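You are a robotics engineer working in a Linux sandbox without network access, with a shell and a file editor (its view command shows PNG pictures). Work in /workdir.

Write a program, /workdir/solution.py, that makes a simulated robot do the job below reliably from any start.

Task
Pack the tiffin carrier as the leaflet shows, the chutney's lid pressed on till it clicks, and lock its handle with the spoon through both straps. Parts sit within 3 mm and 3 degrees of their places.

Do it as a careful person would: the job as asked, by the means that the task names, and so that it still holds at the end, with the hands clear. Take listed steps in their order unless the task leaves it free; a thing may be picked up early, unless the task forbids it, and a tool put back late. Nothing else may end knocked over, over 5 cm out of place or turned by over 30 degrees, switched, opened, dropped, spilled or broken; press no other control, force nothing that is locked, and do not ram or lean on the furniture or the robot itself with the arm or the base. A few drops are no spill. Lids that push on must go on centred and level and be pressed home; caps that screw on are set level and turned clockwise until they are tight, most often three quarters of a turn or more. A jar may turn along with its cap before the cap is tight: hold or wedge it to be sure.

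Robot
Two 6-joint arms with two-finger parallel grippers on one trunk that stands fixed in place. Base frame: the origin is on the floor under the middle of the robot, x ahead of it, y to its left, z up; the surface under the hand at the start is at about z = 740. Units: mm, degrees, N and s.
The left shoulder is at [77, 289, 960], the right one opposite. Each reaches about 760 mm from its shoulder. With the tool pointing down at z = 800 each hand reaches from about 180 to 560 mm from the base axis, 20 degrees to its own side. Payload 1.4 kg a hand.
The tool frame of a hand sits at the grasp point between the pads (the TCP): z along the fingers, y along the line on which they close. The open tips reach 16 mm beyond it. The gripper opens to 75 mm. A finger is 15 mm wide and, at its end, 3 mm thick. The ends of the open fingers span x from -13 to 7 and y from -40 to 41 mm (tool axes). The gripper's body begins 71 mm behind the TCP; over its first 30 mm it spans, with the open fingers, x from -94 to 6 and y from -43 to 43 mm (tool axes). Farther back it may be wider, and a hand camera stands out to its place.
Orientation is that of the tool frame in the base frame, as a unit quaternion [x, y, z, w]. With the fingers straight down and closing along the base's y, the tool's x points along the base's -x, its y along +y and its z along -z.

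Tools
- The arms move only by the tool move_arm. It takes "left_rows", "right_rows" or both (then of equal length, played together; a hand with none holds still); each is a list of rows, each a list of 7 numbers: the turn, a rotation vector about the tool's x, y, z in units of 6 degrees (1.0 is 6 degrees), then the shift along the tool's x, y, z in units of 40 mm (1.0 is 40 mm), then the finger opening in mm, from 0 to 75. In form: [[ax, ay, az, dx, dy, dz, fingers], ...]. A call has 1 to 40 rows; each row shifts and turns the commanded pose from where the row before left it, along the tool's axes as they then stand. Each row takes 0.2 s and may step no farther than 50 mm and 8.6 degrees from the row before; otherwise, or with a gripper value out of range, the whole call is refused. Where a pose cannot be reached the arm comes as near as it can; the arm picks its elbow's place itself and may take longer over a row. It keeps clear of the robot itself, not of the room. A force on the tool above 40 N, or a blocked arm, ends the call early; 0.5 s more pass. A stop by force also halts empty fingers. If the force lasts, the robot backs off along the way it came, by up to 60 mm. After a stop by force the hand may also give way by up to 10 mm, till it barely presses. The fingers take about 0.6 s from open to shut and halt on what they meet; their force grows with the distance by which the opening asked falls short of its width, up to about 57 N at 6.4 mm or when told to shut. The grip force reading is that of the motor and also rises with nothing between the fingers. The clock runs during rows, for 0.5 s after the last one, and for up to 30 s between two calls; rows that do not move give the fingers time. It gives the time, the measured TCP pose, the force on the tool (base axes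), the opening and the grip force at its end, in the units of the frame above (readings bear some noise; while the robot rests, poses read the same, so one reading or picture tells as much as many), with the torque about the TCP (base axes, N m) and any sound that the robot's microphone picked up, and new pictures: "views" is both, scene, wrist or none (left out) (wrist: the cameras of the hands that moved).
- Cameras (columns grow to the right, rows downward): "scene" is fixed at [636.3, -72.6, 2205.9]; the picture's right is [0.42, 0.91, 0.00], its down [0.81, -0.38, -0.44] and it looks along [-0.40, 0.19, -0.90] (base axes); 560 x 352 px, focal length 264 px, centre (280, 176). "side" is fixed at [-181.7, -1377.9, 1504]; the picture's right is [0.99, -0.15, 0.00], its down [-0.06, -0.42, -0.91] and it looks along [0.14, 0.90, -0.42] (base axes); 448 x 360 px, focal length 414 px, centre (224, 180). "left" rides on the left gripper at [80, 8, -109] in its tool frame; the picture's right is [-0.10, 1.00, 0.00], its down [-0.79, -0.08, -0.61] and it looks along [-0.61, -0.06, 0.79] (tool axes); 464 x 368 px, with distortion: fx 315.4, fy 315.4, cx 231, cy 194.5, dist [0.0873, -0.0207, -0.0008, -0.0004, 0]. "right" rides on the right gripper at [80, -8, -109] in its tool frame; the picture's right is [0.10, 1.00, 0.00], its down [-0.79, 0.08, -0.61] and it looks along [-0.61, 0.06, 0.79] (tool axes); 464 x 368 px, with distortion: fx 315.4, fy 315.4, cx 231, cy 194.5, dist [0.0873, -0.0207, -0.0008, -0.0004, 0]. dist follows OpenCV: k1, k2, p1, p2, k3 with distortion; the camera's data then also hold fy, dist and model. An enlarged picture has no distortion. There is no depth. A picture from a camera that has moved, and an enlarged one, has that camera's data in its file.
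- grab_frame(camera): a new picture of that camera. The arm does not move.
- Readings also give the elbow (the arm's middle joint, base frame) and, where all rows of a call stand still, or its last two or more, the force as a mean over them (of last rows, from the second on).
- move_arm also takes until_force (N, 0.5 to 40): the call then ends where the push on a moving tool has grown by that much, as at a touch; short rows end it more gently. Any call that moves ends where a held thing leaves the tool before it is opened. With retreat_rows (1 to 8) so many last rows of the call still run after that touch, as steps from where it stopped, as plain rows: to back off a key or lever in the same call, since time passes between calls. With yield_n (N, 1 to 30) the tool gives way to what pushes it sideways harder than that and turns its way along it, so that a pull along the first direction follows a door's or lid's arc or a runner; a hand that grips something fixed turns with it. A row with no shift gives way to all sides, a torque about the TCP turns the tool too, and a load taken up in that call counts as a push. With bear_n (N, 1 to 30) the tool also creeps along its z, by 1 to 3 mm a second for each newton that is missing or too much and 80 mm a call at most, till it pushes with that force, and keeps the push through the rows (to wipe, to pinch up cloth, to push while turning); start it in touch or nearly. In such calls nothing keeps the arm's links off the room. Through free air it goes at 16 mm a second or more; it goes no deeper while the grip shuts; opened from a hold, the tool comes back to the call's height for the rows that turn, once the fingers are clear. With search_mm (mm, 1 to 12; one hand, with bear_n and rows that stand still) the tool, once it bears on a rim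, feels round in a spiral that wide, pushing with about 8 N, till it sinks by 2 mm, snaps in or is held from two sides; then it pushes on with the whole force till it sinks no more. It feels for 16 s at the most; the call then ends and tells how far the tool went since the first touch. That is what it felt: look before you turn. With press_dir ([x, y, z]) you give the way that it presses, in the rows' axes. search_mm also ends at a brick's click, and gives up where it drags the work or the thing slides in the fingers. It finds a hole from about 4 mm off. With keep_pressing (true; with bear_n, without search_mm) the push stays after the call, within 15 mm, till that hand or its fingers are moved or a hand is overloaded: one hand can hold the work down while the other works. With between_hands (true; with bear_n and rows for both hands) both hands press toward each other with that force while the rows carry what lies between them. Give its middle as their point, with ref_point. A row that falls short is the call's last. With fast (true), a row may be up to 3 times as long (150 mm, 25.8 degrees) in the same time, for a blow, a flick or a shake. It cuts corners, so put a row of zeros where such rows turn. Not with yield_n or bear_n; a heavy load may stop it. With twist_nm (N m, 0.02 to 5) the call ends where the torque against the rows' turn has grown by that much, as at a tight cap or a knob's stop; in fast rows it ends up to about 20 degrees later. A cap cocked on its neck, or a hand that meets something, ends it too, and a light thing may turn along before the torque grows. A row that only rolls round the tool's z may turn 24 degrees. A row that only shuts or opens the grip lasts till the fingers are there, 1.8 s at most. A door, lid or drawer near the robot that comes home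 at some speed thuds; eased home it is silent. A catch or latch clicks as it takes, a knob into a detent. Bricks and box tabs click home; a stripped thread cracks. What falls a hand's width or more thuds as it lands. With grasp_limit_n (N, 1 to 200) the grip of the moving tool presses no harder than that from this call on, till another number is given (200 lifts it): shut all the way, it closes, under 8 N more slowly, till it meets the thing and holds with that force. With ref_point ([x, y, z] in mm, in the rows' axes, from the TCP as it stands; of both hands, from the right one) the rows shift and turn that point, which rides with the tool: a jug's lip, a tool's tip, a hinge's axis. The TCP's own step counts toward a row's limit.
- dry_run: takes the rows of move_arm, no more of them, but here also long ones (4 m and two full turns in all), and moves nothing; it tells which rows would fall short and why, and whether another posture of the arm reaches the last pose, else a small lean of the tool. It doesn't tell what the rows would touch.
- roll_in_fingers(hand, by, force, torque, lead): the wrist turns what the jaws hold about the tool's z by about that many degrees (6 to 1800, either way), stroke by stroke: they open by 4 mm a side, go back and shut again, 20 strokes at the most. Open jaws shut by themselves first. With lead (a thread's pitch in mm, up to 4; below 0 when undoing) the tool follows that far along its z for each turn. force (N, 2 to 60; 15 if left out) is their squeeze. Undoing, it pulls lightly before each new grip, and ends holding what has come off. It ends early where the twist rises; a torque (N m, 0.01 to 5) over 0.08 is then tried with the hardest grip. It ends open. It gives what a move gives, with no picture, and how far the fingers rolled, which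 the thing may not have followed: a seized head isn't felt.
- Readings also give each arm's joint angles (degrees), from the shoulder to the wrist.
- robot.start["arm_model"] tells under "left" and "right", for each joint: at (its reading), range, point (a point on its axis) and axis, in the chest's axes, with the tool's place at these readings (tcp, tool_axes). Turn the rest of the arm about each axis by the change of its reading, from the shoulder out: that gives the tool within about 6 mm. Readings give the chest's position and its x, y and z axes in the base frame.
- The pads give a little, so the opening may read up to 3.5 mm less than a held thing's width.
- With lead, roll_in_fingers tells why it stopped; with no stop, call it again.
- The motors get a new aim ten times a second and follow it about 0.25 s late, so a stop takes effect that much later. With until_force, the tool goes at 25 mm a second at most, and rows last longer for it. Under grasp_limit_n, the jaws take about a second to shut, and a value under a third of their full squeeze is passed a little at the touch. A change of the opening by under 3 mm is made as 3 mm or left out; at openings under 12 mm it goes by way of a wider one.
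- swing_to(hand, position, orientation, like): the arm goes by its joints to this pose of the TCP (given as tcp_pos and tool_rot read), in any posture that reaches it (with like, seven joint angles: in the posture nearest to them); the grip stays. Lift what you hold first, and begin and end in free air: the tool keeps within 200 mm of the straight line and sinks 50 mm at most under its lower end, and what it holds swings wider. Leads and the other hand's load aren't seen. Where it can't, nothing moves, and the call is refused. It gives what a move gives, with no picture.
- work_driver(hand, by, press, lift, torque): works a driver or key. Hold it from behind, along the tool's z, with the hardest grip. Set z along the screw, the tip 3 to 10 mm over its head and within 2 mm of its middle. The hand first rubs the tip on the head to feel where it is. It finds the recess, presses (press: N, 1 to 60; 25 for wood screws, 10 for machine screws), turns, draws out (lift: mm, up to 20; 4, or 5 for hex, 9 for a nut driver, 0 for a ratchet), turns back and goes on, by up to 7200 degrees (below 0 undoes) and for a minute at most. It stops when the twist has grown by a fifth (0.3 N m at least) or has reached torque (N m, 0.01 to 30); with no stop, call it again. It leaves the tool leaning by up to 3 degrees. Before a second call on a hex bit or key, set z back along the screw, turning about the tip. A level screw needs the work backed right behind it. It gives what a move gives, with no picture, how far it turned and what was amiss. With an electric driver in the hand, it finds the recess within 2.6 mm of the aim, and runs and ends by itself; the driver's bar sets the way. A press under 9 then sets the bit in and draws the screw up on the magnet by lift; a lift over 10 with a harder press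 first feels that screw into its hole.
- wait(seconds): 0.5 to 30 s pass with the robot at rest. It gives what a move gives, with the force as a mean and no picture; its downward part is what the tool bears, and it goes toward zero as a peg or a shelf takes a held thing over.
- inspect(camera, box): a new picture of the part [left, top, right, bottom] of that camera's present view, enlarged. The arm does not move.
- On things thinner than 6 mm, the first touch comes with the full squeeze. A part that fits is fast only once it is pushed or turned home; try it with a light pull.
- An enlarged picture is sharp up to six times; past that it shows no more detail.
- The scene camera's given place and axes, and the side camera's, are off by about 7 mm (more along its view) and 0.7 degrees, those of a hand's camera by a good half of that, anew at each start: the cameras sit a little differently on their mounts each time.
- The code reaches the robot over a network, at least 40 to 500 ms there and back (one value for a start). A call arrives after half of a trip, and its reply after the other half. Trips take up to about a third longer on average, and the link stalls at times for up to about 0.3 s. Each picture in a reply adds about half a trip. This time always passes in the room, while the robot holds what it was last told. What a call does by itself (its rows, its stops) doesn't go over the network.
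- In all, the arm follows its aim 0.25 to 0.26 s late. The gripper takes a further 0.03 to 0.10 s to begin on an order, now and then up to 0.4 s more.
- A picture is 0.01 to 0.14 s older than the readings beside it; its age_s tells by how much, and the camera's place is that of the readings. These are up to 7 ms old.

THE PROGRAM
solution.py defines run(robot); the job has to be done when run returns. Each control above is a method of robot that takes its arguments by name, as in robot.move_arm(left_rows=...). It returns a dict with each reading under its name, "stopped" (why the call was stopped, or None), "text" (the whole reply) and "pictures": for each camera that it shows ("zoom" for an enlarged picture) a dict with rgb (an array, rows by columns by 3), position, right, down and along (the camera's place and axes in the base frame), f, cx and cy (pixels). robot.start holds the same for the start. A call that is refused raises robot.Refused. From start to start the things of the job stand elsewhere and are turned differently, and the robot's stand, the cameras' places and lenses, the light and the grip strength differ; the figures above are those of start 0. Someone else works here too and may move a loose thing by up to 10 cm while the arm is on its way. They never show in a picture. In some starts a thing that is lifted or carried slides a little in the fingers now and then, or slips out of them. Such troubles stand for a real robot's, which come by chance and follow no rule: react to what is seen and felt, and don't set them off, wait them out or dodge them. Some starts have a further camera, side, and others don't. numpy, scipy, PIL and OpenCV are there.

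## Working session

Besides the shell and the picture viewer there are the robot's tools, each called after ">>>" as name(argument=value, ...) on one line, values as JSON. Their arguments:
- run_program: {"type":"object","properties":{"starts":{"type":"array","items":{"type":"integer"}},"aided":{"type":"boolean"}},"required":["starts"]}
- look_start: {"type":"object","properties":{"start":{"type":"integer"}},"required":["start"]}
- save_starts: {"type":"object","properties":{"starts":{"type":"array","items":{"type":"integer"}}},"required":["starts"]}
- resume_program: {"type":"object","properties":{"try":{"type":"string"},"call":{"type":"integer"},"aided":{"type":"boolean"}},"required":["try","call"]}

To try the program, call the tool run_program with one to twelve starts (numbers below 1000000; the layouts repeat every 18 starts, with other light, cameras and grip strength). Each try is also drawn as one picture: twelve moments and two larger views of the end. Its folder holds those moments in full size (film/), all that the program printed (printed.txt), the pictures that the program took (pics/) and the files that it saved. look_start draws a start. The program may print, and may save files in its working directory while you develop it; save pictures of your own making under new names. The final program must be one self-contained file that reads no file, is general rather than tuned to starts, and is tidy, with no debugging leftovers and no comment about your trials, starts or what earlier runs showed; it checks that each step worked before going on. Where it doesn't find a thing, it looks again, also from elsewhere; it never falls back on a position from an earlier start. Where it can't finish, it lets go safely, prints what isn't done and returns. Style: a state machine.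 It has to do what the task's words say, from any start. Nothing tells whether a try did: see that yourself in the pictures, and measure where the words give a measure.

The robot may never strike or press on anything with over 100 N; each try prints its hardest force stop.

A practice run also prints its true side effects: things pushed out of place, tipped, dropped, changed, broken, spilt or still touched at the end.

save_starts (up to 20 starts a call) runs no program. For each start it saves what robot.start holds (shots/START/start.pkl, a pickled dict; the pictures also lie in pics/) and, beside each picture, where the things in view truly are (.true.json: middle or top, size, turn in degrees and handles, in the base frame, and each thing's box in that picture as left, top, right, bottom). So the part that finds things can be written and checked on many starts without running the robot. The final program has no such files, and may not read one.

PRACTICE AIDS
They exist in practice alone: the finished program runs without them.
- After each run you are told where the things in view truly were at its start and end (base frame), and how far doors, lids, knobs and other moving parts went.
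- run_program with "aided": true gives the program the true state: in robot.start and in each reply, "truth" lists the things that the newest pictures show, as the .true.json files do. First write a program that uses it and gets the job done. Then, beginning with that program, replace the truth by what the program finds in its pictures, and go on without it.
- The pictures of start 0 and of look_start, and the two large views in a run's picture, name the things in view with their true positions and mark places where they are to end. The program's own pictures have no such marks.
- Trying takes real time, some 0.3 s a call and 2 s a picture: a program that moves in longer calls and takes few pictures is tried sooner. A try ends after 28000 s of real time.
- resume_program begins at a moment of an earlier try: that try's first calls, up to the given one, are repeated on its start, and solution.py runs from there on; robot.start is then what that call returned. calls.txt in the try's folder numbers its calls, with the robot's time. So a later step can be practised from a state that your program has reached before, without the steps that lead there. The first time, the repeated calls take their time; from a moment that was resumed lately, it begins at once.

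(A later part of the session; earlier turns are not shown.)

```bash
cd /workdir; cat src/k_packer.py
```

```text
# ----------------------------------------------------------------------------------------------
# The job
# ----------------------------------------------------------------------------------------------

class Step(NamedTuple):
    """A part's place on the last part of some shape, with x along the spoon toward its bowl."""
    shape: Shape
    base: Shape
    offset: tuple


LEAFLET = [
    Step(TIN, FRAME, (0, 0, 3)),
    *(Step(PADDU, TIN, (x, y, 5)) for y in (-22.6, 22.6) for x in (-22.9, 22.9)),
    Step(TIN, TIN, (0, 0, 42)),
    *(Step(IDLI, TIN, (x, y, 5)) for x, y in ((-25.7, -14.8), (25.7, -14.8), (0, 29.7))),
    Step(TIN, TIN, (0, 0, 42)),
    Step(CUP, TIN, (0, 18, 5)),
    *(Step(LADDU, TIN, (x, -24, 5)) for x in (-24, 24)),
    Step(CAP, CUP, (0, 0, 19.5)),
    Step(LID, TIN, (0, 0, 42)),
    Step(HANDLE, FRAME, (0, 0, 146)),
    Step(SPOON, FRAME, (0, 0, 150)),
]
CUP_STEP, CAP_STEP = ([step.shape for step in LEAFLET].index(shape) for shape in (CUP, CAP))
KIT = {FRAME: 1, TIN: 3, LID: 1, HANDLE: 1, REST: 1, SPOON: 1, CUP: 1, CAP: 1, PADDU: 4, LADDU: 2, IDLI: 3}
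MOST_SETBACKS = 8     # at one step
MOST_PLACINGS = 5     # of a part that lies only a little off its place
MOST_MISS = 2.4       # by which a part is left off its place where the hand has hardly room
HOVER = 8.0           # height over its place at which a part is lined up
SPOON_TIP = np.array([-90, 0, 1.5])


class Packer:
    """The state machine. Each state is a method that returns the next one."""

    def __init__(self, robot):
        self.robot, self.arms = robot, [Arm(robot, side) for side in ("left", "right")]
        self.room = Room(self.arms)
        self.planner = Planner(self.room)
        self.packed, self.misses, self.missing, self.survey_views = {}, {}, [], []
        self.number, self.move, self.direct, self.goal, self.way = 0, None, True, None, None
        self.setbacks, self.placings, self.relays = Counter(), Counter(), Counter()
        self.clicked, self.unchecked = False, None

    # The carrier

    def base(self, number):
        """The part on which another one lies, or a stand-in where that part belongs."""
        below = [n for n in range(number) if LEAFLET[n].shape is LEAFLET[number].base]
        if not below:
            return self.room.frame
        return self.packed.get(below[-1]) or Thing(LEAFLET[number].base, self.place(below[-1]))

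    def place(self, number, share=0.65):
        """A part's place; some share of the way from where its base to where the frame would have it."""
        frame, base = self.room.frame.pose, self.base(number)
        middle = base.pose[:3, 3] + (frame - base.pose)[:3, 3] * [share, share, 0]
        if base.shape is CUP:
            middle = (self.place(CUP_STEP, share) if self.clicked else base.pose)[:3, 3]
        return pose(frame[:3, :3], middle) @ shift(*LEAFLET[number].offset)

    def target(self):
        return self.place(self.number)

    def miss(self, number, part):
        """How far a part is off its place, on its base or in the frame. One that nests has to be all the way down."""
        on_base, in_frame = ((part.pose - self.place(number, share))[:3, 3] for share in (0, 1))
        aside, height = max(length(on_base[:2]) - 0.4, length(in_frame[:2])), abs(on_base[2])
        off = max(0.9 * aside, 1.45 * height) if part.shape in (TIN, LID) else np.hypot(aside, max(height - 1.5, 0))
        return max(off, tilt_of(part.pose))

    def slides(self, shape):
        """Whether nothing guides a part into its place. The lid, once pressed on, moves with its cup."""
        return shape in CONTENTS and (shape is not CAP or self.clicked)

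    def parts(self):
        return [self.room.frame, *self.packed.values()]

    def top(self):
        """The uppermost of frame, tins and lid."""
        return max((part for part in self.parts() if part.shape in (FRAME, TIN, LID)), key=lambda part: part.pose[2, 3])

    def shift_carrier(self, change):
        for thing in [thing for thing in self.room.things if self.room.on_carrier(thing.pose)]:
            thing.pose = change @ thing.pose

    def carrier_shift(self, view, turned_by):
        """How far from where it is thought to be a view shows the carrier."""
        part = self.top() if LEAFLET[self.number].shape in CONTENTS or view.arm.held else self.room.frame
        seen = Thing(part.shape, part.pose)
        try:
            refit(self.room, seen, [view], [2.5, 2.5, 1, 0, 0, turned_by * (part.shape is FRAME)], original=part)
        except Lost:
            raise Lost(self.room.frame) from None
        return shift(*(seen.pose - part.pose)[:3, 3])

    def align(self, views, turned_by):
        """Corrects where views were taken from, so that they agree about the carrier."""
        for view in views:
            back = inverse(self.carrier_shift(view, turned_by))
            view.pose, view.hand = back @ view.pose, back @ view.hand

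    def measure_carrier(self, views):
        """Takes the carrier to stand where the first view shows it."""
        change = self.carrier_shift(views[0], turned_by=1.5)
        self.shift_carrier(change)
        self.align(views[1:], turned_by=1.5)
        if len(views) > 1 and LEAFLET[self.number].shape not in CONTENTS or length(change[:2, 3]) > 5:
            refit(self.room, self.room.frame, views, [0.7, 0.7, 0, 0, 0, 1.5])

    def landmarks(self):
        """The points of the carrier that matter for the present step."""
        shape, top = LEAFLET[self.number].shape, self.top()
        rim = transform(top.pose, 60 * around(24) + top.shape.rings[-1][3] * EZ)
        straps = transform(self.room.frame.pose, grid([-63.5, 63.5], [-11, 11], np.linspace(150, FRAME.top, 6)))
        return np.vstack([rim, straps]) if shape not in CONTENTS else rim

    # States

    def run(self):
        state = self.survey
        while state:
            state = self.step(state)

    def step(self, state):
        try:
            return state()
        except (Setback, self.robot.Refused) as setback:
            print("Setback:", setback)
            self.setbacks[self.number] += 1
            if isinstance(setback, Lost):
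                self.forget(setback.thing)
            if state in (self.fetch, self.nudge, self.topple):
                self.planner.failed.append(self.move.to_thing[-1])
            if state == self.lower or state == self.bring and not self.direct:
                self.planner.failed.append(self.way[-1])
            return self.recover if self.setbacks[self.number] < 2 * MOST_SETBACKS else self.give_up

    def survey(self):
        """Calibrates the arms and finds everything on the table."""
        room, views = self.room, self.survey_views
        views += room.tour(with_leaflet=True)
        calibration = Calibration(self.arms, views)
        calibration.solve()
        for arm in self.arms:
            arm.table_colour = table_colour([view for view in views if view.arm is arm])
        things, leaflet = [], find_leaflet(calibration.points, room.rng)
        for shape, count in KIT.items():
            known, near = [leaflet, *things], things[0].pose[:3, 3] if things and shape is not TIN else None
            things += find(shape, views, known, likely_poses(shape, views, known), count, near)
            if not things:
                raise Setback("the frame is not to be seen")
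        level = levelling(things)
        for arm in self.arms:
            arm.levelling = level
        room.fixtures[1] = leaflet
        room.add([Thing(t.shape, upright(transform(level, t.pose[:3, 3]), heading_of(t.pose[:3, 0]))) for t in things])
        room.frame, room.floor, room.bare = room.things[0], TABLE_Z, bare_spots(views, room.things)
        self.missing = [(shape, None) for shape, count in KIT.items() if shape is not REST
                        for _ in range(count - sum(thing.shape is shape for thing in things))]
        views.clear()
        return self.orient

    def orient(self):
        """Settles from which of its two like sides the carrier is to take the spoon."""
        def ease_of(at):
            place, spoon = at @ shift(*LEAFLET[-1].offset), Thing(SPOON, at)
            back = self.room.way_off(SPOON, place)
            merits = [self.planner.placings(arm, [spoon], GRIPS[SPOON], place, back)[0].max() for arm in self.arms]
            return max(merits) - 1.5 * at[1, 0]

        self.room.frame.pose = max(turned(FRAME, self.room.frame.pose, 180), key=ease_of)
        return self.choose

    def choose(self):
        """Turns to the first step that is not done; of like food, the nearest place comes first."""
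        waiting = [n for n in range(len(LEAFLET)) if n not in self.packed]
        if self.missing or self.unchecked:
            return self.search if self.missing else self.check
        self.room.park()
        if CAP_STEP in self.packed and not self.clicked:
            return self.press
        if not waiting:
            return self.report
        alike = itertools.takewhile(lambda n: LEAFLET[n].shape is LEAFLET[waiting[0]].shape, waiting)
        self.number = min(alike, key=lambda n: self.place(n)[0, 3])
        return self.plan if self.placings[self.number] <= 2 * MOST_PLACINGS else self.give_up

    def plan(self):
        """Plans the step's move. A part that is nearly in its place is nudged, where that is likely to help."""
        shape, place = LEAFLET[self.number].shape, self.target()
        loose = [thing for thing in self.room.things if thing.shape is shape and thing not in self.parts()]
        steepest = max(loose, key=lambda thing: tilt_of(thing.pose))
        self.move = tilt_of(steepest.pose) > 60 and self.planner.toppling(steepest)
        if self.move:
            return self.topple
        nearest = min(loose, key=lambda thing: length((thing.pose - place)[:3, 3]))
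        miss = self.misses[self.number] = self.miss(self.number, nearest)
        again, close = self.room.on_carrier(nearest.pose), miss < 9 or shape is CAP and self.clicked
        sliding = again and self.slides(shape)
        nudging = sliding and self.planner.nudging(nearest)
        good_enough = sliding and miss < min(MOST_MISS, 1.5 - (nudging.merit if nudging else NO_WAY) / 10)
        self.move, self.direct = None, True
        if not (good_enough or close and nudging):
            things, relays = ([nearest], np.inf) if again else (loose, self.relays[self.number])
            self.move, self.direct = self.planner.plan(things, place, relays)
        if self.move:
            self.way = self.move.to_place
            self.goal = place if self.direct else self.way[-1] @ inverse(self.move.grasp)
            return self.fetch
        if nudging and not good_enough:
            self.move = nudging
            return self.nudge
        if not close:
            raise Lost(nearest)
        self.packed[self.number] = nearest
        return self.choose

    def fetch(self):
        """Picks the thing up and looks how it lies in the hand."""
        room, arm = self.room, self.move.arm
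        seize(room, self.move)
        if not room.on_carrier(arm.held.pose):
            arm.glide(shift(z=15) @ arm.pose, step=5)
        leave(arm)
        look_in_hand(room, arm, scales=(0.5, 1, 3))
        return self.sight if self.direct else self.bring

    def nudge(self):
        """Shifts a part toward its place, as far as the hand has room, without taking it out of its tin."""
        arm, thing = self.move.arm, self.move.thing
        x, y, _ = (self.target() - thing.pose)[:3, 3]
        self.placings[self.number] += 1
        seize(self.room, self.move)
        point, count = arm.grasp[:3, 3], int(np.hypot(x, y) / 5) + 1
        steps = np.linspace([x / count, y / count, 2], [x, y, 2], count)
        goals = pose(at=thing.pose[:3, 3] + steps - transform(arm.pose, point)) @ arm.pose
        gaps = self.room.clearance(goals, arm.grip.release)
        goal = goals[np.logical_and.accumulate(gaps >= min(gaps[0] - 0.5, 0))][-1]
        if count > 1:
            arm.creep(goal, 10, 1, point)
        arm.settle(goal, 0.5, point, loose=EZ)
        return self.release

    def topple(self):
        """Pushes over food that stands on its rim."""
        arm, move = self.move.arm, self.move
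        self.placings[self.number] += 1
        start = approach(self.room, move)
        arm.way_back.append(start)
        self.forget(move.thing)
        arm.creep(start @ inverse(move.to_thing[-1]) @ move.to_place[-1], 10, 1)
        return self.recover

    def sight(self):
        """Measures the carrier with the hand that is about to put something on it."""
        room, arm, points = self.room, self.move.arm, self.landmarks()
        room.park()
        if arm.held.shape is SPOON:
            view, = room.views_of(points, FROM_ABOVE)
            room.park()
        else:
            room.travel(arm, room.sighting(arm, self.target() @ inverse(self.goal) @ self.way[0], points))
            view = arm.look_at(points)
        self.measure_carrier([view])
        if arm.held.shape is CAP and not self.clicked:
            refit(room, self.base(self.number), [view], [1.5, 1.5, 0.3, 0, 0, 0])
        change, self.goal = self.target() @ inverse(self.goal), self.target()
        moved = length(twist_between(self.way[-1], change @ self.way[-1])) > 6
        self.way = self.planner.onward(arm, self.goal) if moved else [change @ tool for tool in self.way]
        return self.bring if self.way else self.put_aside

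    def put_aside(self):
        """Finds a bare spot for the held thing."""
        arm, self.direct = self.move.arm, False
        for self.goal in self.planner.relay_spots(self.room.loads(), arm):
            self.way = self.planner.onward(arm, self.goal)
            if self.way:
                return self.bring
        raise Setback("there is no spot for the %s" % arm.held.shape.name)

    def bring(self):
        """Brings the held thing to where its straight way into its place begins."""
        room, arm = self.room, self.move.arm
        enter(room, arm, self.way[:-1])
        threading = self.direct and arm.held.shape is SPOON
        if threading:
            self.watch()
        else:
            look_in_hand(room, arm, scales=(0.3, 1, 3))
        needed = room.letting_go(arm.held.shape, self.goal, hand_for(arm, self.goal, self.way[-1]))
        if length(twist_between(self.way[-1], needed)) > 6:
            raise Setback("the %s has slid in the fingers" % arm.held.shape.name)
        return self.thread if threading else self.lower

    def watch(self):
        """Measures with the other hand's camera how the held thing lies to the carrier."""
        room, (thing,) = self.room, self.room.loads()
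        points = np.vstack([self.landmarks(), thinned(thing.skin, 24)])
        if thing.shape is SPOON:
            points = transform(thing.pose, grid(np.r_[-120:-60:10, -60:101:40], [-8, 8], [4, 14]))
        views = room.views_of(points, FROM_ABOVE, FROM_ABOVE if thing.shape in CONTENTS else FROM_BESIDE)
        self.measure_load(views, np.repeat([1.5, 0 if thing.shape.soft else 1.5], 3))
        room.park()

    def measure_load(self, views, spread):
        self.align(views, turned_by=0.3 if self.move.thing.shape is SPOON else 1)
        refit_load(self.room, self.move.arm, views, spread)

    def lower(self):
        """Lowers the held thing to its place, lining it up just above. Food goes as far down as there
        is room for the fingers."""
        room, arm = self.room, self.move.arm
        shape, point = arm.held.shape, arm.grasp[:3, 3]

        def hand_at(height):
            return shift(z=height) @ hand_for(arm, self.target() if self.direct else self.goal, self.way[-1])

        rise, fall = (self.way[-2:] - hand_at(0))[:, 2, 3]
        hover, into_tin = HOVER + 6 * (shape is CAP), self.direct and shape in CONTENTS
        if into_tin and shape.soft:
            heights = np.linspace(2, fall, 9)
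            gaps = room.clearance(np.array([hand_at(height) for height in heights]), arm.grip.release)
            hover = heights[np.minimum(gaps, 2.5).argmax()]
        arm.way_back[-1] = hand_at(rise)
        own_eye = (self.way[-1] @ arm.mount)[:3, 3]
        watched = not into_tin or self.placings[self.number] or grazing(own_eye, self.way[-1][:3, 3])
        if self.direct and watched:
            self.watch()
        self.placings[self.number] += self.direct
        arm.glide(hand_at(rise - 6))
        arm.settle(hand_at(rise - 6), 0.8, point, loose=EZ)
        if not arm.creep(hand_at(hover), 20, 1.1, point):
            raise Setback("the %s is held up" % shape.name)
        if into_tin and not watched:
            self.measure_carrier([arm.look_at(self.landmarks())])
        arm.settle(hand_at(hover), 0.5, point, tries=10, loose=EZ)
        if not (into_tin and shape.soft):
            arm.creep(hand_at(0 if shape.soft or shape is CAP else -1.5), 20, 1, point, tries=1)
        return self.release

    def release(self):
        """Opens the fingers and draws them straight up, away from what they held."""
        arm, (thing,) = self.move.arm, self.room.loads()
        level = (self.target() if self.direct else self.goal)[2, 3]
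        x, y, _ = transform(thing.pose, thing.shape.middle * EZ)
        thing.pose = upright([x, y, level], heading_of(thing.pose[:3, 0]))
        self.room.things.append(thing)
        arm.held, self.unchecked = None, thing if self.direct else None
        self.relays[self.number] += not self.direct
        rise = 40 if thing.shape is SPOON else (arm.way_back[-1] - arm.pose)[2, 3]
        arm.way_back[0 if thing.shape is SPOON else -1:] = [shift(z=rise) @ arm.pose]
        arm.fingers(arm.grip.release)
        leave(arm)
        arm.fingers(75)
        if thing.shape is SPOON and not self.direct:
            self.forget(thing)
        return self.choose

    def thread(self):
        """Pushes the spoon through the straps' holes. It keeps sagging in the fingers, so the other
        hand watches its tip all the way into each hole."""
        room, arm = self.room, self.move.arm

        def advance(tip_x, height=3.0):
            goal = self.target() @ shift(tip_x - SPOON_TIP[0], 0, height) @ inverse(arm.grasp)
            return arm.creep(goal, 20, 1.0, transform(arm.grasp, SPOON_TIP))

        def line_up(tip_x, points, aligned):
            for _ in range(6):
                advance(tip_x)
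                view = room.look(aligned.arm, points)
                view.pose, view.hand = aligned.pose, aligned.hand
                refit_load(room, arm, [view], [0.3, 0.3, 0.3, 0.1, 0.6, 0.1], scales=[1])
                tip = transform(inverse(self.target()) @ arm.pose @ arm.grasp, SPOON_TIP)
                if np.all(np.abs(tip - [tip_x, 0, SPOON_TIP[2] + 3]) < [2.5, 2, 1.2]):
                    break

        self.placings[self.number] += 1
        for face, stops in ((64.8, (16, 4)), (-62.2, (10, 4))):
            points = transform(self.target(), grid(face + np.arange(-10, 31, 8), [-13, 0, 13], [7]))
            for _ in range(4):
                advance(face + stops[0])
                views = room.views_of(points, FROM_ABOVE, FROM_BESIDE)
                self.measure_load(views, [1, 0.5, 0.5, 0.5, 1.2, 0.5])
                for stop in stops:
                    line_up(face + stop, points, views[-1])
                if advance(face - 6):
                    break
            else:
                raise Setback("the spoon is held up")
            room.park()
        advance(SPOON_TIP[0], 1.5)
        arm.settle(shift(z=1) @ self.target() @ inverse(arm.grasp), 0.7, tries=6)
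        return self.release

    def press(self):
        """Presses on the middle of the chutney's lid, harder and harder, until it clicks."""
        room, cap = self.room, self.packed[CAP_STEP]
        way, arm = self.planner.pressing(cap)
        if not way:
            raise Setback("no hand can press on the chutney's lid")
        planned = cap.pose
        arm.fingers(0, 10)
        enter(room, arm, way[:-1])
        refit(room, cap, [arm.look_at(cap.skin)], [1.5, 1.5, 1, 0, 0, 0])
        touch = cap.pose @ inverse(planned) @ way[-1]
        point = transform(inverse(touch) @ cap.pose, CAP.top * EZ)
        arm.creep(shift(z=6) @ touch, 30, 0.8, point, tries=8)
        arm.glide(touch, step=3)
        rest, self.unchecked = arm.q, self.packed.pop(CAP_STEP)
        for force in range(4, 38, 3):
            arm.bear(rest, point, -force * EZ)
            self.clicked = any(sound in arm.reply["text"] for sound in ("click", "snap"))
            if self.clicked:
                break
        arm.bear(rest, point, 0 * EZ)
        leave(arm)
        arm.fingers(75)
        if not self.clicked:
            raise Setback("the chutney's lid has not clicked")
        return self.check

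    def check(self):
        """Looks where the thing has come to lie, and whether those beside it still are in their places."""
        room, thing, level = self.room, self.unchecked, self.top().pose[2, 3]
        parts = {n: t for n, t in self.packed.items() if thing.shape in CONTENTS and t.pose[2, 3] > level}
        parts[self.number] = thing
        covered = any(t.shape is CAP and room.on_carrier(t.pose) for t in room.things) and parts.pop(CUP_STEP, None)
        tops = [thinned(t.skin[t.shape.skin[:, 2] > 0.7 * t.shape.top], 12) for t in parts.values()]
        views = room.views_of(np.vstack([self.landmarks(), *tops]), FROM_ABOVE, FROM_ABOVE)
        self.measure_carrier(views)
        for part in reversed(parts.values()):
            rise, tilt = (1, 0) if part.shape.soft else (1.5, 1.5)
            seen = refit(room, part, views, [2, 2, rise, tilt, tilt, 0 if part.shape in ROUND else 1.5])
            if part is thing and not seen:
                raise Setback("the %s is hidden" % thing.shape.name)
        if covered and CAP_STEP in parts:
            under = parts[CAP_STEP].pose @ inverse(shift(*LEAFLET[CAP_STEP].offset))
            if self.clicked or tilt_of(under) < 4 and (under - covered.pose)[2, 3] < 4:
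                covered.pose = upright([*under[:2, 3], covered.pose[2, 3]])
        self.packed[self.number], self.unchecked = thing, None
        for number, part in parts.items():
            placings, fresh = self.placings[number], part is thing and self.slides(part.shape)
            allowed = 6 if placings >= MOST_PLACINGS else 1.8 + 0.1 * placings if fresh else MOST_MISS
            self.misses[number] = self.miss(number, part)
            if self.misses[number] > allowed:
                del self.packed[number]
        return self.choose

    def forget(self, thing):
        """Notes that a thing has to be looked for. If it was packed, what was to follow it has to wait."""
        if thing in self.room.things:
            self.missing += [(thing.shape, thing.pose[:3, 3])] * (thing.shape is not REST)
            if thing is not self.room.frame:
                self.room.things.remove(thing)
                self.direct = self.direct and thing not in self.parts()
                self.packed = {number: part for number, part in self.packed.items() if part is not thing}
                self.unchecked = None if thing is self.unchecked else self.unchecked

    def recover(self):
        """Backs the hands out, sees what they still hold, and takes the job up again."""
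        for arm in self.arms:
            if arm.held:
                arm.fingers(arm.opening, arm.grip.force)
                if not arm.grip.holds(arm):
                    self.missing.append((arm.held.shape, transform(arm.pose, arm.grasp[:3, 3])))
                    arm.fingers(arm.grip.release)
                    arm.held = None
            leave(arm)
            if not arm.held and arm.opening < 75:
                arm.fingers(75)
        count = self.setbacks[self.number]
        if self.room.loads():
            if self.missing:
                return self.search
            with suppress(Setback):
                self.room.park()
            self.goal, going_on = self.target(), self.direct and count % 3 and count < MOST_SETBACKS
            self.way = going_on and self.planner.onward(self.move.arm, self.goal)
            return self.sight if self.way else self.put_aside
        if count >= MOST_SETBACKS:
            return self.give_up
        return self.survey if not self.room.frame else self.choose if count % 3 else self.review

    def review(self):
        """Looks over the whole table for loose things that are no longer where they were."""
        room = self.room
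        with room.keeping_above(TIN.top):
            views = room.tour(with_leaflet=False)
        for thing in [thing for thing in room.things if not room.on_carrier(thing.pose)]:
            try:
                refit(room, thing, best_views(views, thing, 6), [2, 2, 1, 0, 0, 0 if thing.shape in ROUND else 1.5])
            except Lost:
                self.forget(thing)
        return self.choose

    def look_around(self, spot, level, radius, shape):
        """Views of the surroundings of a spot, from well above whatever may stand there, and their area."""
        with self.room.keeping_above(max(shape.top, TIN.top)):
            views = self.room.views_of(np.r_[spot[:2], level + shape.top / 2] + radius * around(16), *[FROM_ABOVE] * 3)
        return views, spot[:2] + np.array([[-1], [1]]) * (radius + shape.radius + 40)

    def search(self):
        """Looks for a thing around where it last was, then in the carrier, then all over the table."""
        room, (shape, last) = self.room, self.missing[-1]
        if shape is FRAME:
            return self.search_carrier
        known, top, wanted = [room.fixtures[1], *room.things], self.top(), shape is LEAFLET[self.number].shape

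        def near(spot):
            views, area = self.look_around(spot, TABLE_Z, 110, shape)
            guesses = [guess for guess in likely_poses(shape, views, known, area) if not room.on_carrier(guess[1])]
            return find(shape, views, known, guesses, near=None if shape is TIN else room.frame.middle, lost=True)

        def in_carrier():
            level = top.pose[2, 3] + 5 if shape in CONTENTS else self.target()[2, 3]
            views, area = self.look_around(top.middle, level, 55, shape)
            guesses = [(0.25, self.target())] * wanted
            guesses += likely_poses(shape, views, known, area, [level + rise for rise in (0, 10, 20, 30)])
            return find(shape, views, known, [guess for guess in guesses if room.on_carrier(guess[1])], lost=True)

        found = last is not None and (near(last) or in_carrier())
        if not found:
            with room.keeping_above(TIN.top):
                views = room.tour(with_leaflet=False)
            for _, guess in likely_poses(shape, views, known, WHOLE_TABLE)[:5]:
                found = found or near(transform(guess, shape.middle))
        if not found:
            raise Setback("the %s is not to be seen" % shape.name)
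        room.add(found)
        self.missing.pop()
        if wanted and self.miss(self.number, found[0]) < 6:
            self.unchecked = found[0]
        unmoved = last is not None and length(found[0].pose[:3, 3] - last) < 8 and not room.on_carrier(found[0].pose)
        return self.recover if room.loads() else self.review if unmoved and self.setbacks[self.number] else self.choose

    def search_carrier(self):
        room, top, old = self.room, self.top(), self.room.frame.pose
        views, area = self.look_around(room.frame.middle, TABLE_Z, 130, FRAME)
        others = [thing for thing in room.things if not room.on_carrier(thing.pose)]
        new = find_carrier((top.pose - old)[2, 3] + top.shape.rings[-1][3], views, others, area)
        if new is None:
            raise Setback("the carrier is not to be seen")
        self.shift_carrier(max(turned(FRAME, new, 180), key=lambda at: at[:3, 0] @ old[:3, 0]) @ inverse(old))
        self.missing.pop()
        return self.recover if room.loads() else self.choose

    def give_up(self):
        """Sets down what a hand still holds, right below where it is."""
        for arm in self.arms:
            if arm.held:
                raised, height = arm.pose, self.room.loads()[0].skin[:, 2].min() - TABLE_Z
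                with suppress(Setback, self.robot.Refused):
                    arm.creep(shift(z=-height) @ raised, 10, 3, tries=0)
                with suppress(Setback, self.robot.Refused):
                    arm.fingers(arm.grip.approach)
                    arm.glide(raised)
                arm.held = None
        return self.report

    def report(self):
        undone = [step.shape.name + (" off its place" if number in self.packed else " not packed")
                  for number, step in enumerate(LEAFLET) if number not in self.packed or self.misses[number] > 3]
        undone += ["chutney lid not pressed on"] * (not self.clicked)
        print("Not done: " + ", ".join(undone) if undone else "The carrier is packed and locked.")


def run(robot):
    Packer(robot).run()
```

```bash
cd /workdir; cat src/i_plan.py
```

```text
# ----------------------------------------------------------------------------------------------
# Planning how a thing is taken up and put down
# ----------------------------------------------------------------------------------------------

class Grip:
    """The ways in which a shape can be held: the hand's poses on it, each with a cost.

    The point of the thing lies between the pads at one of some spots, the deeper the better: x and z in the
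    hand's axes. The openings are those on the way in, while holding and on the way out. slack is how far
    the thing may lie off its pose in the hand's axes. The fingers stay above the floor."""

    def __init__(self, point, spots, width, openings, slack, force=200,
                 headings=(0,), rolls=(0,), roll_cost=1.0, floor=0.5):
        self.approach, self.hold, self.release = openings
        self.point, self.width, self.force, self.slack = point, width, force, slack
        *angles, rank = grid(headings, np.arange(-25, 46, 5), rolls, range(len(spots))).T
        x, z = np.transpose(spots)[:, rank.astype(int)]
        grasps = pose(hand_rotation(*angles), point) @ pose(at=-np.c_[x, 0 * x, z])
        costs = ((angles[1] - 10) / 45) ** 2 + roll_cost * (angles[2] / 20) ** 2 + 0.6 * (z - z.min())
        free = transform(grasps, finger_corners(self.approach).reshape(-1, 3))[..., 2].min(1) > floor
        self.grasps, self.costs = grasps[free], costs[free]

    def holds(self, arm):
        return 0.7 * self.hold + 0.3 * self.width < arm.width < self.width + 2.5

    def close(self, arm):
        arm.fingers(self.hold, self.force)


class SoftGrip(Grip):
    """Food is held as deep as the floor lets it, so that it may slide a little."""

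    def __init__(self, shape, deepest, openings, force, most_force, rolls, roll_cost):
        spots = [((z - 16) / 3.3, z) for z in np.linspace(deepest, 11, 9)]
        super().__init__(shape.middle, spots, 2 * shape.radius, openings, AS_BALL, force,
                         rolls=rolls, roll_cost=roll_cost, floor=-0.4)
        kept = np.unique(self.grasps[:, :3, :3], axis=0, return_index=True)[1]
        self.grasps, self.costs, self.most_force = self.grasps[kept], self.costs[kept], most_force

    def close(self, arm):
        """The fingers may pass a low force limit as they meet the food. They then let go before it keeps a dent."""
        clear = min(arm.opening, self.width + 3.5)
        for _ in range(5):
            arm.fingers(clear)
            super().close(arm)
            if not self.holds(arm) or arm.squeeze < self.most_force and arm.width > self.width - 6.5:
                break


BY_WALL, ACROSS, AS_BALL = (1.2, 0.3, 1.2, 0.5, 1, 0), (1, 0.2, 1, 0.5, 1.5, 0), (1.2, 0, 1.2, 0, 0, 0)
GRIPS = {
    TIN: Grip((0, 58.6, 39), [(-3.6, 7)], 2.8, (24, 0, 13), BY_WALL, headings=(0, 180)),
    LID: Grip((0, 58.6, 13.5), [(-1.6, 12)], 2.8, (24, 0, 13), BY_WALL, headings=(0, 180)),
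    PADDU: SoftGrip(PADDU, 6.5, (51, 0, 42), 1, 5, np.arange(-15, 16, 5), roll_cost=1),
    IDLI: SoftGrip(IDLI, 7.5, (56, 0, 48), 2, 7, np.arange(-8, 9, 4), roll_cost=6),
    LADDU: SoftGrip(LADDU, 7, (46, 0, 37), 2, 7, np.arange(-10, 11, 5), roll_cost=16),
    CUP: Grip((0, 0, 20), [(-3.2, 8)], 44, (58, 34, 51), ACROSS, force=15),
    CAP: Grip((0, 0, 8), [(-0.2, 12.5)], 48, (62, 38, 55), ACROSS, force=12),
    HANDLE: Grip((0, 0, 38), [(-4, 6)], 18, (40, 8, 32), (1, 0.3, 1, 1.5, 1, 0.4),
                 rolls=np.arange(-60, 61, 10), roll_cost=0.15),
    SPOON: Grip((100.5, 0, 2), [(-2.5, 9), (-2, 11)], 28, (44, 18, 38), (1, 0.3, 1, 2, 2, 2),
                headings=(0, 180), rolls=(-4, 0, 4), roll_cost=25, floor=-12),
}
# A spoon that lies too far off to be taken by its bowl is first brought nearer by its shaft.
RELAY_GRIPS = {**GRIPS, SPOON: Grip((28, 0, 1.5), [(-2, 12)], 8, (20, 0, 18), (1, 0.3, 1, 6, 2, 1), force=15,
                                    headings=(0, 180), rolls=np.arange(-40, 41, 4), roll_cost=0.5, floor=-13)}
SPOON_RESTS = 3.5  # height of the shaft of a spoon that lies on the table
SPOON_FALLS = 5.5  # how much higher it is let go
NO_WAY = -99.0
MOST_BRUSH = 1.8   # how far a finger may push a loose thing aside, where there is no better way


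class Move(NamedTuple):
    """A thing's way to a place. The hand's poses lead from free air to the thing and to the place."""
    arm: Arm
    thing: Thing
    grip: Grip
    opening: float
    grasp: np.ndarray
    to_thing: list
    to_place: list
    merit: float


def turned(shape, at, step):
    """The poses in which a shape would look the same."""
    yaws = np.arange(0, 360, step if shape in ROUND else 360 if shape is SPOON else 180)
    return at @ upright(np.zeros(3), yaws)


class Planner:
    """Chooses arm, grasp and heading so that the hand is within reach and clear at both ends."""

    def __init__(self, room):
        self.room, self.failed = room, []

    def merits(self, arm, tools, opening, back, without):
        """How good poses of the hand are, from 0 downward: clear, within reach, and not shutting the other arm in."""
        flat, merits = tools.reshape(-1, 4, 4), np.full(tools.shape[:-2], NO_WAY)
        q = arm.joints_for(np.array([flat, shift(*back) @ flat]), rounds=2)
        margins = arm.margin(q).min(0)
        tips = transform(flat, finger_corners(opening)[:, 0].reshape(-1, 3))[..., 2].min(1)
        index = np.flatnonzero((margins > 0.5) & (tips > TABLE_Z - 2.5))
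        if len(index):
            bulk = hand_points(opening)
            lowest = transform(flat[index], bulk[bulk[:, 2] < -30])[..., 2].min(1) - TABLE_Z
            gaps = np.min([self.room.clearance(flat[index], opening, without), lowest - 10,
                           self.room.elbow_room(arm, q[0, index], opening) - 15], axis=0)
            crowding = np.maximum(0, 230 - length((flat[index, :3, 3] + back - arm.twin.chain.points[0])[:, :2]))
            scraping = np.maximum(0, TABLE_Z - tips[index])
            costs = 12 * np.exp(-gaps / 2.5) + 3 * np.exp(-margins[index] / 2) + crowding / 8 + 0.8 * scraping
            possible = (gaps > -MOST_BRUSH) & self.room.off_walls(flat[index], opening, without)
            merits.flat[index] = np.where(possible, -costs, NO_WAY)
        for failed in self.failed:
            merits -= 4 * np.exp(-np.sum(((tools - failed) / [0.7, 0.7, 0.7, 25]) ** 2, (-2, -1)))
        return merits

    def way_out(self, arm, tool, opening, first, without, held=None):
        """Poses that lead from free air to a pose of the hand, ending with a first step backward."""
        raised = shift(*first) @ tool
        needed = min(4.5, self.room.clearance(tool[None], opening, without)[0] - 0.7)
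        if self.room.clearance(pose(at=np.outer(np.linspace(0, 1, 13), first)) @ tool, opening, without).min() < needed:
            return None
        homeward = unit((arm.chain.points[0] - tool[:3, 3]) * [1, 1, 0])
        for way in (EZ, -tool[:3, 2], unit(EZ + 0.5 * homeward), unit(EZ + tool[:3, 0]), unit(EZ + 2 * homeward)):
            tools = pose(at=np.outer(np.arange(0, 180, 6), way)) @ raised
            gaps = self.room.clearance(tools, opening, without, held, 20)
            q = arm.joints_for(tools)
            passable = (gaps > needed) & (arm.margin(q) > 0) & (self.room.elbow_room(arm, q, opening, held) > 12)
            gaps = np.minimum(gaps, self.room.clearance(tools, 75, without, most=20))
            free = np.flatnonzero(np.logical_and.accumulate(passable) & (gaps > 16))
            if len(free):
                return [tools[free[0]]] * bool(free[0]) + [raised, tool]
        return None

    def way_to(self, arm, tools, costs, opening, back, without=None):
        """The merit of the best of some poses of the hand, and the way there, if any."""
        merits = self.merits(arm, tools, opening, back, without) - costs
        held = arm.held and Thing(arm.held.shape, arm.grasp)
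        for i in np.argsort(-merits, axis=None)[:30]:
            tool = tools.reshape(-1, 4, 4)[i]
            way = merits.flat[i] > NO_WAY and self.way_out(arm, tool, opening, back, without, held)
            if way:
                return merits.flat[i], way
        return NO_WAY, None

    def onward(self, arm, place):
        """A way to a place for the thing in a hand, held as it is."""
        shape = arm.held.shape
        tools = self.room.letting_go(shape, place, turned(shape, place, 5) @ inverse(arm.grasp))
        return self.way_to(arm, tools, 0, arm.grip.release, self.room.way_off(shape, place))[1]

    def way_for_either(self, tools, costs, opening, back, thing):
        """The merit and the way of the better arm for one of some poses on a thing, and that arm."""
        options = [(*self.way_to(arm, tools, costs, opening, back, thing), arm) for arm in self.room.arms]
        return max(options, key=lambda option: option[0])

    def pressing(self, thing):
        """A way, if any, and an arm that bring a corner of the shut fingertips onto the middle of a thing's top."""
        angles = grid(np.arange(0, 360, 10), np.arange(-20, 31, 5))
        corners = np.outer(np.sign(angles[:, 1]), 5 * EX) + FINGER[0, 0] * EZ
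        tools = pose(hand_rotation(*angles.T), transform(thing.pose, thing.shape.top * EZ)) @ pose(at=-corners)
        return self.way_for_either(tools, (angles[:, 1] / 20) ** 2, 0, 30 * EZ, thing)[1:]

    def nudging(self, thing):
        """A move, if any, that takes hold of a thing in a tin; with the pads' corners where room is short."""
        grip, spots = GRIPS[thing.shape], grid((-4, 0, 3.5), [0], (12, 14.5))[:, None, None]
        tools = turned(thing.shape, thing.pose, 10) @ pose(grip.grasps[:, None, :3, :3], grip.point) @ pose(at=-spots)
        slant = 1 - unit(transform(tools, self.room.arms[0].mount[:3, 3]) - tools[..., :3, 3])[..., 2]
        costs = grip.costs[:, None] + np.abs(spots - 11 * EZ) @ [0.5, 0, 0.6] + 4 * slant
        merit, way, arm = self.way_for_either(tools, costs, grip.release, LIFT, thing)
        return way and Move(arm, thing, grip, grip.release, inverse(thing.pose) @ way[-1], way, way, merit)

    def toppling(self, thing):
        """A move, if any, of the shut fingertips past the top of food on its rim, toward a free side."""
        *angles, aslant, behind = grid(range(0, 360, 15), range(-20, 31, 10), (-10, 0, 10),
                                       (-30, 0, 30, 150, 180, 210), (16, 21)).T
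        pushes = turn(EZ, aslant) @ unit(thing.pose[:3, 2] * [1, 1, 0])
        others = [other for other in self.room.things if other is not thing]
        cramped = 18 - gap_to(others, thing.middle + np.multiply.outer([12, 25], pushes), 18).min(0)
        top = np.r_[thing.middle[:2], thing.skin[:, 2].max() - 7]
        tools, ends = (pose(hand_rotation(*angles), spots) @ shift(z=-FINGER[0, 0])
                       for spots in (top - behind[:, None] * pushes, top + 10 * pushes))
        costs = length(np.transpose(angles[1:]) / 20) + cramped - NO_WAY * (self.room.clearance(ends, 0, thing) < 2)
        merit, way, arm = self.way_for_either(tools, costs, 0, LIFT, None)
        return way and Move(arm, thing, None, 0, None, way, ends[np.all(tools == way[-1], (1, 2))], merit)

    def placings(self, arm, things, grip, place, back):
        """Merits and poses of the hand with one of the things at a place, by grasp and heading."""
        shape, gone = things[0].shape, things[0] if len(things) == 1 else None
        tools = self.room.letting_go(shape, place, turned(shape, place, 5) @ grip.grasps[:, None])
        return self.merits(arm, tools, grip.release, back, gone) - grip.costs[:, None], tools

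    def takings(self, arm, thing, grip, at, wanted, opening):
        """Merits and poses of the hand on a thing that stands somewhere, for the wanted grasps."""
        tools = turned(thing.shape, at, 10) @ grip.grasps[:, None]
        merits = np.full(tools.shape[:2], NO_WAY)
        merits[wanted] = self.merits(arm, tools[wanted], opening, 60 * EZ, thing)
        return merits, tools

    def move(self, arm, thing, grip, placings, back, snug):
        """The best way for an arm to bring a thing to its place, if any. Snug fingers open no wider than they must."""
        (placing, at_place), opening = placings, grip.release if snug else grip.approach
        taking, at_thing = self.takings(arm, thing, grip, thing.pose, placing.max(1) > NO_WAY, opening + 4 * (not snug))
        for _ in range(40):
            totals = taking.max(1) + placing.max(1)
            i = totals.argmax()
            if totals[i] <= NO_WAY:
                break
            j, k = taking[i].argmax(), placing[i].argmax()
            backward = 65 * unit(EZ - 2 * at_thing[i, j, :3, 2])
            if self.room.on_carrier(thing.pose):
                backward = self.room.way_off(thing.shape, thing.pose)
            held = Thing(thing.shape, inverse(grip.grasps[i]))
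            to_thing = self.way_out(arm, at_thing[i, j], opening, backward, thing, held if snug else None)
            to_place = self.way_out(arm, at_place[i, k], grip.release, back, thing, held)
            if to_thing and to_place:
                return Move(arm, thing, grip, opening, grip.grasps[i], to_thing, to_place, totals[i] - 3 * snug)
            (placing if to_thing else taking)[i, k if to_thing else j] = NO_WAY
        return None

    def best_move(self, things, grip, placings, back):
        moves, roomy = [], max(merits.max() for merits, _ in placings.values()) - 5
        for snug in (True,) if self.room.on_carrier(things[0].pose) else (False, True):
            moves += filter(None, [self.move(arm, thing, grip, placings[arm], back, snug)
                                   for arm in placings for thing in things])
            if any(move.merit > roomy for move in moves):
                break
        return max(moves, key=lambda move: move.merit, default=None)

    def plan(self, things, place, relays):
        """A move of one of the things to the place or, where that is much better, to a bare spot
        from which a hand can take it there. Also tells which of the two it is."""
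        grip, back = GRIPS[things[0].shape], self.room.way_off(things[0].shape, place)
        placings = {arm: self.placings(arm, things, grip, place, back) for arm in self.room.arms}
        direct = self.best_move(things, grip, placings, back)
        to_beat, most_relays, arms = (direct.merit + 2, 2, 1) if direct else (NO_WAY, 5, 2)
        for second in sorted(placings, key=lambda arm: -placings[arm][0].max())[:arms]:
            onward = placings[second][0].max(1)
            relay = relays < most_relays and onward.max() > to_beat and self.relay(things, second, onward, to_beat)
            if relay:
                return relay, False
        return direct, True

    def relay(self, things, second, onward, to_beat):
        """The best move, if any, to a bare spot from which a second arm goes on with grasps of some merits."""
        shape, best = things[0].shape, None
        grip, relay_grip = GRIPS[shape], RELAY_GRIPS[shape]
        for spot in self.relay_spots(things, second):
            resting = shift(z=-SPOON_FALLS * (shape is SPOON)) @ spot
            taking = self.takings(second, things[0], grip, resting, onward > onward.max() - 2, grip.approach + 4)[0]
            rest = (taking.max(1) + onward).max()
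            if rest > to_beat:
                at_spot = {arm: self.placings(arm, things, relay_grip, spot, LIFT) for arm in self.room.arms}
                move = self.best_move(things, relay_grip, at_spot, LIFT)
                if move and move.merit + rest > to_beat:
                    best, to_beat = move, move.merit + rest + 1
        return best

    def relay_spots(self, things, second):
        """Bare spots that lie well for the arm nearest to the things and for a second arm."""
        shape, (spots, flat) = things[0].shape, self.room.bare
        first = min(self.room.arms, key=lambda arm: min(length(t.middle - arm.chain.points[0]) for t in things))
        others = [thing for thing in self.room.things if [thing] != things]
        free = np.minimum(flat + 12, gap_to(others, spots + 8 * EZ, 200))
        room = free - (shape.radius if shape in ROUND else 30)
        reaches = [length((spots - arm.chain.points[0])[:, :2]) for arm in (first, second)]
        costs = np.abs(reaches[0] - 400) ** 2 + 1.5 * np.abs(reaches[1] - 360) ** 2 - 200 * np.minimum(room, 60)
        costs += 0.03 * length(spots - self.room.frame.middle) ** 2
        for failed in self.failed:
            costs += 20000 * (length(spots - failed[:3, 3]) < 70)
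        costs[(room < 18) | (edge_risk(spots) > 2) | (spots[:, 1] > self.room.left_edge)] = np.inf
        for _ in range(10):
            if np.isfinite(costs.min()):
                spot = spots[costs.argmin()]
                costs[length(spots - spot) < 55] = np.inf
                for yaw in [0] if shape in ROUND else range(0, 360 if shape is SPOON else 180, 30):
                    at = upright(spot + (SPOON_RESTS + SPOON_FALLS) * (shape is SPOON) * EZ, yaw)
                    footprint = transform(at, thinned(shape.skin, 60))[:, None, :2]
                    if (free - length(footprint - spots[:, :2])).max(1).min() > 16:
                        yield at
```

```bash
cd /workdir; grep '!!' runs/065_start138/trace.txt | grep -v 'OFF\|move_arm' | cut -c1-130 | tail -40; cat dev/tol.py; cat dev/tr.sh
```

```text
383 !! Setback: the tin has slid in the fingers
523 !! Setback: the right arm was stopped: stopped in row 6 (right hand): the held thing left the tool; the commanded pose is now 
647 !! Setback: the right arm was stopped: stopped in row 4 (right hand): the held thing left the tool; the commanded pose is now 
847 !! Setback: the right arm was stopped: stopped in row 8 (right hand): the held thing left the tool; the commanded pose is now 
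965 !! Setback: the laddu is not where it was
1183 !! Setback: the left arm was stopped: stopped in row 3 (left hand): the held thing left the tool; the commanded pose is now t
1370 !! Setback: the spoon is not where it was
1489 !! Setback: the spoon has slid in the fingers
1606 !! Setback: the right arm cannot reach there
1841 !! The carrier is packed and locked.
"""stdin lines: start fx fy yaw | centred parts | paddus | idlis | laddus | cup   (x y pairs)"""
import sys,numpy as np
P=[[(0,0)],[(x,y) for x in(-22.6,22.6) for y in(-22.6,22.6)],[(-25.7,-14.8),(25.7,-14.8),(0,29.7)],[(-24,-24),(24,-24)],[(0,18)]]
for l in sys.stdin:
    g=[np.array(x.split(),float) for x in l.split('|')];s,fx,fy,yaw=g[0];best=None
    for a in np.radians([yaw,yaw+180]):
        R=np.array([[np.cos(a),-np.sin(a)],[np.sin(a),np.cos(a)]])
        e=[max(np.linalg.norm((q-[fx,fy])@R-np.array(p),axis=1).min() for q in v.reshape(-1,2)) for v,p in zip(g[1:],P)]
        if best is None or max(e)<max(best): best=e;flip=a!=np.radians(yaw)
    print(int(s),'flipped'*int(flip),np.round(best,1))
#!/bin/bash
awk -v a=$2 -v b=$3 '$1>=a && $1<=b' /workdir/runs/$1/trace.txt | sed 's/\(seen [0-9.]*\).*/\1/; s/ -- \([a-z_]*\) .*/ -- \1/' | cut -c1-125
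```

```bash
cd /workdir; dev/tr.sh 065_start138 1300 1841 | grep -v ' F[0-9]' | head -70; cat runs/065_start138/printed.txt | cut -c1-200 | tail
```

```text
1300 settle r [283.3 9.3 772.1] [0.2 0.3 1.2 -0.1 0.1 -0.2] F [-0.1 1.3 0.8]
1303 settle r [282.9 9.1 757.1] [0.2 -0.6 1.2 -0.1 0.1 0.1] F [0.9 2.8 3.3]
1308 settle r [282.9 9.1 757.1] [0.2 -0.8 1.2 -0.1 0.1 0.1] F [1.4 3.2 3.8]
1309 fingers r (18, 200) 26.5 47.1
1311 settle r [284.2 10.1 796.7] [-0.4 0.4 -0.1 0 0 0.1] F [-0.4 0 -1.6]
1312 settle r [285.2 11.4 822.1] [-0.1 -1 -0.8 -0.1 0.1 -0.1] F [-1.8 -0.6 -3.1]
1313 -- sight
1316 -- bring
1324 -- thread
1327 settle r [550.7 -254.5 907.5] [0.3 -0.5 -1.5 0.3 0 0.1] F [-7.3 0.6 -1.8]
1334 settle r [550.1 -253.4 907.3] [1.4 0.2 -0.6 0.2 -0.4 0.3] F [-5.1 0.8 -1.4]
1339 settle r [550.1 -253.5 907.3] [4.8 0.5 5.2 -0.1 -1.3 0.1] F [3.2 0.7 -0.3]
1344 settle r [550.1 -253.5 907.3] [2.9 0.5 0.6 -0.1 -0.9 0.1] F [7.7 0.2 1.2]
1349 settle r [550.1 -253.5 907.4] [5.1 -0.2 3.3 -0.3 -1.6 0.] F [3.5 -0.8 0.]
1354 settle r [550.1 -253.6 907.5] [3.8 0.2 -4.3 0.2 -0.7 0.1] F [-3.9 0.1 -2.2]
1359 settle r [550.1 -253.8 907.7] [5.4 0.3 -2.6 -0.1 -1.1 0.] F [-2.5 0.5 -0.2]
1364 settle r [547.3 -242.3 907.5] [3.7 -5.1 -4.2 -0.5 -0.4 -0.2] F [2.7 -2.1 0.9]
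1369 settle r [547.3 -242.3 907.4] [2 -4.5 2.5 -0.8 -0.7 -0.6] F [0.4 -1.8 -0.7]
1370 !! Setback: the spoon is not where it was
1370 -- recover
1371 fingers r (18.0, 200) 26.4 46.9
1373 settle r [553.1 -263.5 902.2] [0.4 0.9 2.1 0 -0.1 0.1] F [4.9 0 0.4]
1376 -- put_aside
1376 -- bring
1379 -- lower
1382 settle r [285.3 10.7 813.2] [-0.6 0.4 1.1 0.1 0.2 -0.2] F [1.3 1.4 -1.1]
1383 settle r [284.9 11 800.4] [0.2 -0.4 1.6 0 0 -0.2] F [0.1 0.8 0.4]
1384 settle r [285.1 10.8 786.5] [0 0.1 0.7 -0.1 0.1 -0.1] F [0 0.7 0.7]
1385 settle r [285.3 10.7 772.5] [-0.3 0.6 -0.6 -0.2 0.2 0.] F [0.1 0.1 1.8]
1391 settle r [285.3 10.7 772.5] [-0.4 0.5 -0.5 -0.2 0.1 -0.1] F [0.6 0.4 -0.9]
1393 settle r [285.3 10.7 763.] [-0.2 0.4 2.1 0.2 0 0.2] F [-0.1 0.3 1.4]
1393 -- release
1394 fingers r (38,) 38.0 0.1
1395 settle r [285.1 11.1 785.2] [-0.9 -1.4 -2.7 -0.1 0 -0.] F [-0.4 -0.1 -2.3]
1396 settle r [285 11.1 805.1] [-0.3 -0.1 0.7 -0.1 0 -0.] F [-0.2 -0.1 -3.2]
1397 fingers r (75,) 75.0 0.0
1397 -- choose
1397 -- search
1403 -- review
1461 -- choose
1461 -- plan
1461 == MOVE 16 spoon r 150,1,4 -77,0,4 m-4.0 
1462 fingers r (44,) 44.0 0.1
1465 settle r [286.2 11.1 786.6] [-0.2 0.4 1 -0.3 0.2 0.] F [0.6 -0.6 1.]
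1467 settle r [285.6 11.1 772.2] [0.4 0.2 1.1 -0.2 0.2 -0.1] F [0.2 0.9 1.3]
1468 settle r [285.2 10.5 756.8] [0.6 0 1.7 -0.2 0.2 -0.1] F [-0.1 1.2 3.5]
1473 settle r [285.2 10.5 756.8] [0.6 0 1.3 0.1 0 -0.1] F [-0.4 -1.2 3.7]
1474 fingers r (18, 200) 26.5 46.1
1476 settle r [286.4 11.5 795.6] [0.3 0.9 -1.5 -0.1 0.2 0.3] F [0.4 0.1 -2.5]
1477 settle r [287.5 13 821.7] [-0.2 0.3 -0.3 0 0 -0.] F [-0.5 0.3 -2.9]
1478 -- sight
1481 -- bring
1489 !! Setback: the spoon has slid in the fingers
1489 -- recover
1490 fingers r (18.0, 200) 26.4 46.1
1491 settle r [553.3 -262.8 901.7] [0.3 -0.1 -1.4 -0.1 0.2 -0.1] F [-8.2 -0.2 -2.2]
1492 -- put_aside
1492 -- bring
1495 -- lower
1496 settle r [283.8 11.1 812.7] [-0.2 0.3 -0.9 0.1 -0.1 0.] F [-1 -3.4 0.1]
1497 settle r [283.7 11.3 798.4] [0.4 0.6 0.3 0 -0.1 0.] F [0.5 -0.2 1.3]
1498 settle r [283.8 11.2 785.1] [0 -0.5 -0.7 0 -0.1 0.] F [0.1 0.5 1.]
1499 settle r [283.8 11.1 771.8] [0.6 0.6 1 0.1 -0.2 0.] F [-0.1 2 0.6]
1500 settle r [283.8 11.1 771.8] [0.2 -0.3 -0.7 -0.2 0 0.] F [-0.9 -1.7 1.3]
1502 settle r [283.8 11.1 762.3] [0 0.5 -1 0.1 0.1 -0.1] F [0.3 0.3 -0.3]
1502 -- release
1503 fingers r (38,) 38.4 0.0
1504 settle r [283.8 11.6 781.2] [-0.2 0.1 -3.2 -0.4 0.2 0.] F [0.2 -0.7 -2.8]
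1505 settle r [283.8 11.6 801.3] [0 1.3 1.3 0.3 -0.2 0.] F [1.6 0.2 -1.6]
1506 fingers r (75,) 75.0 0.1
```

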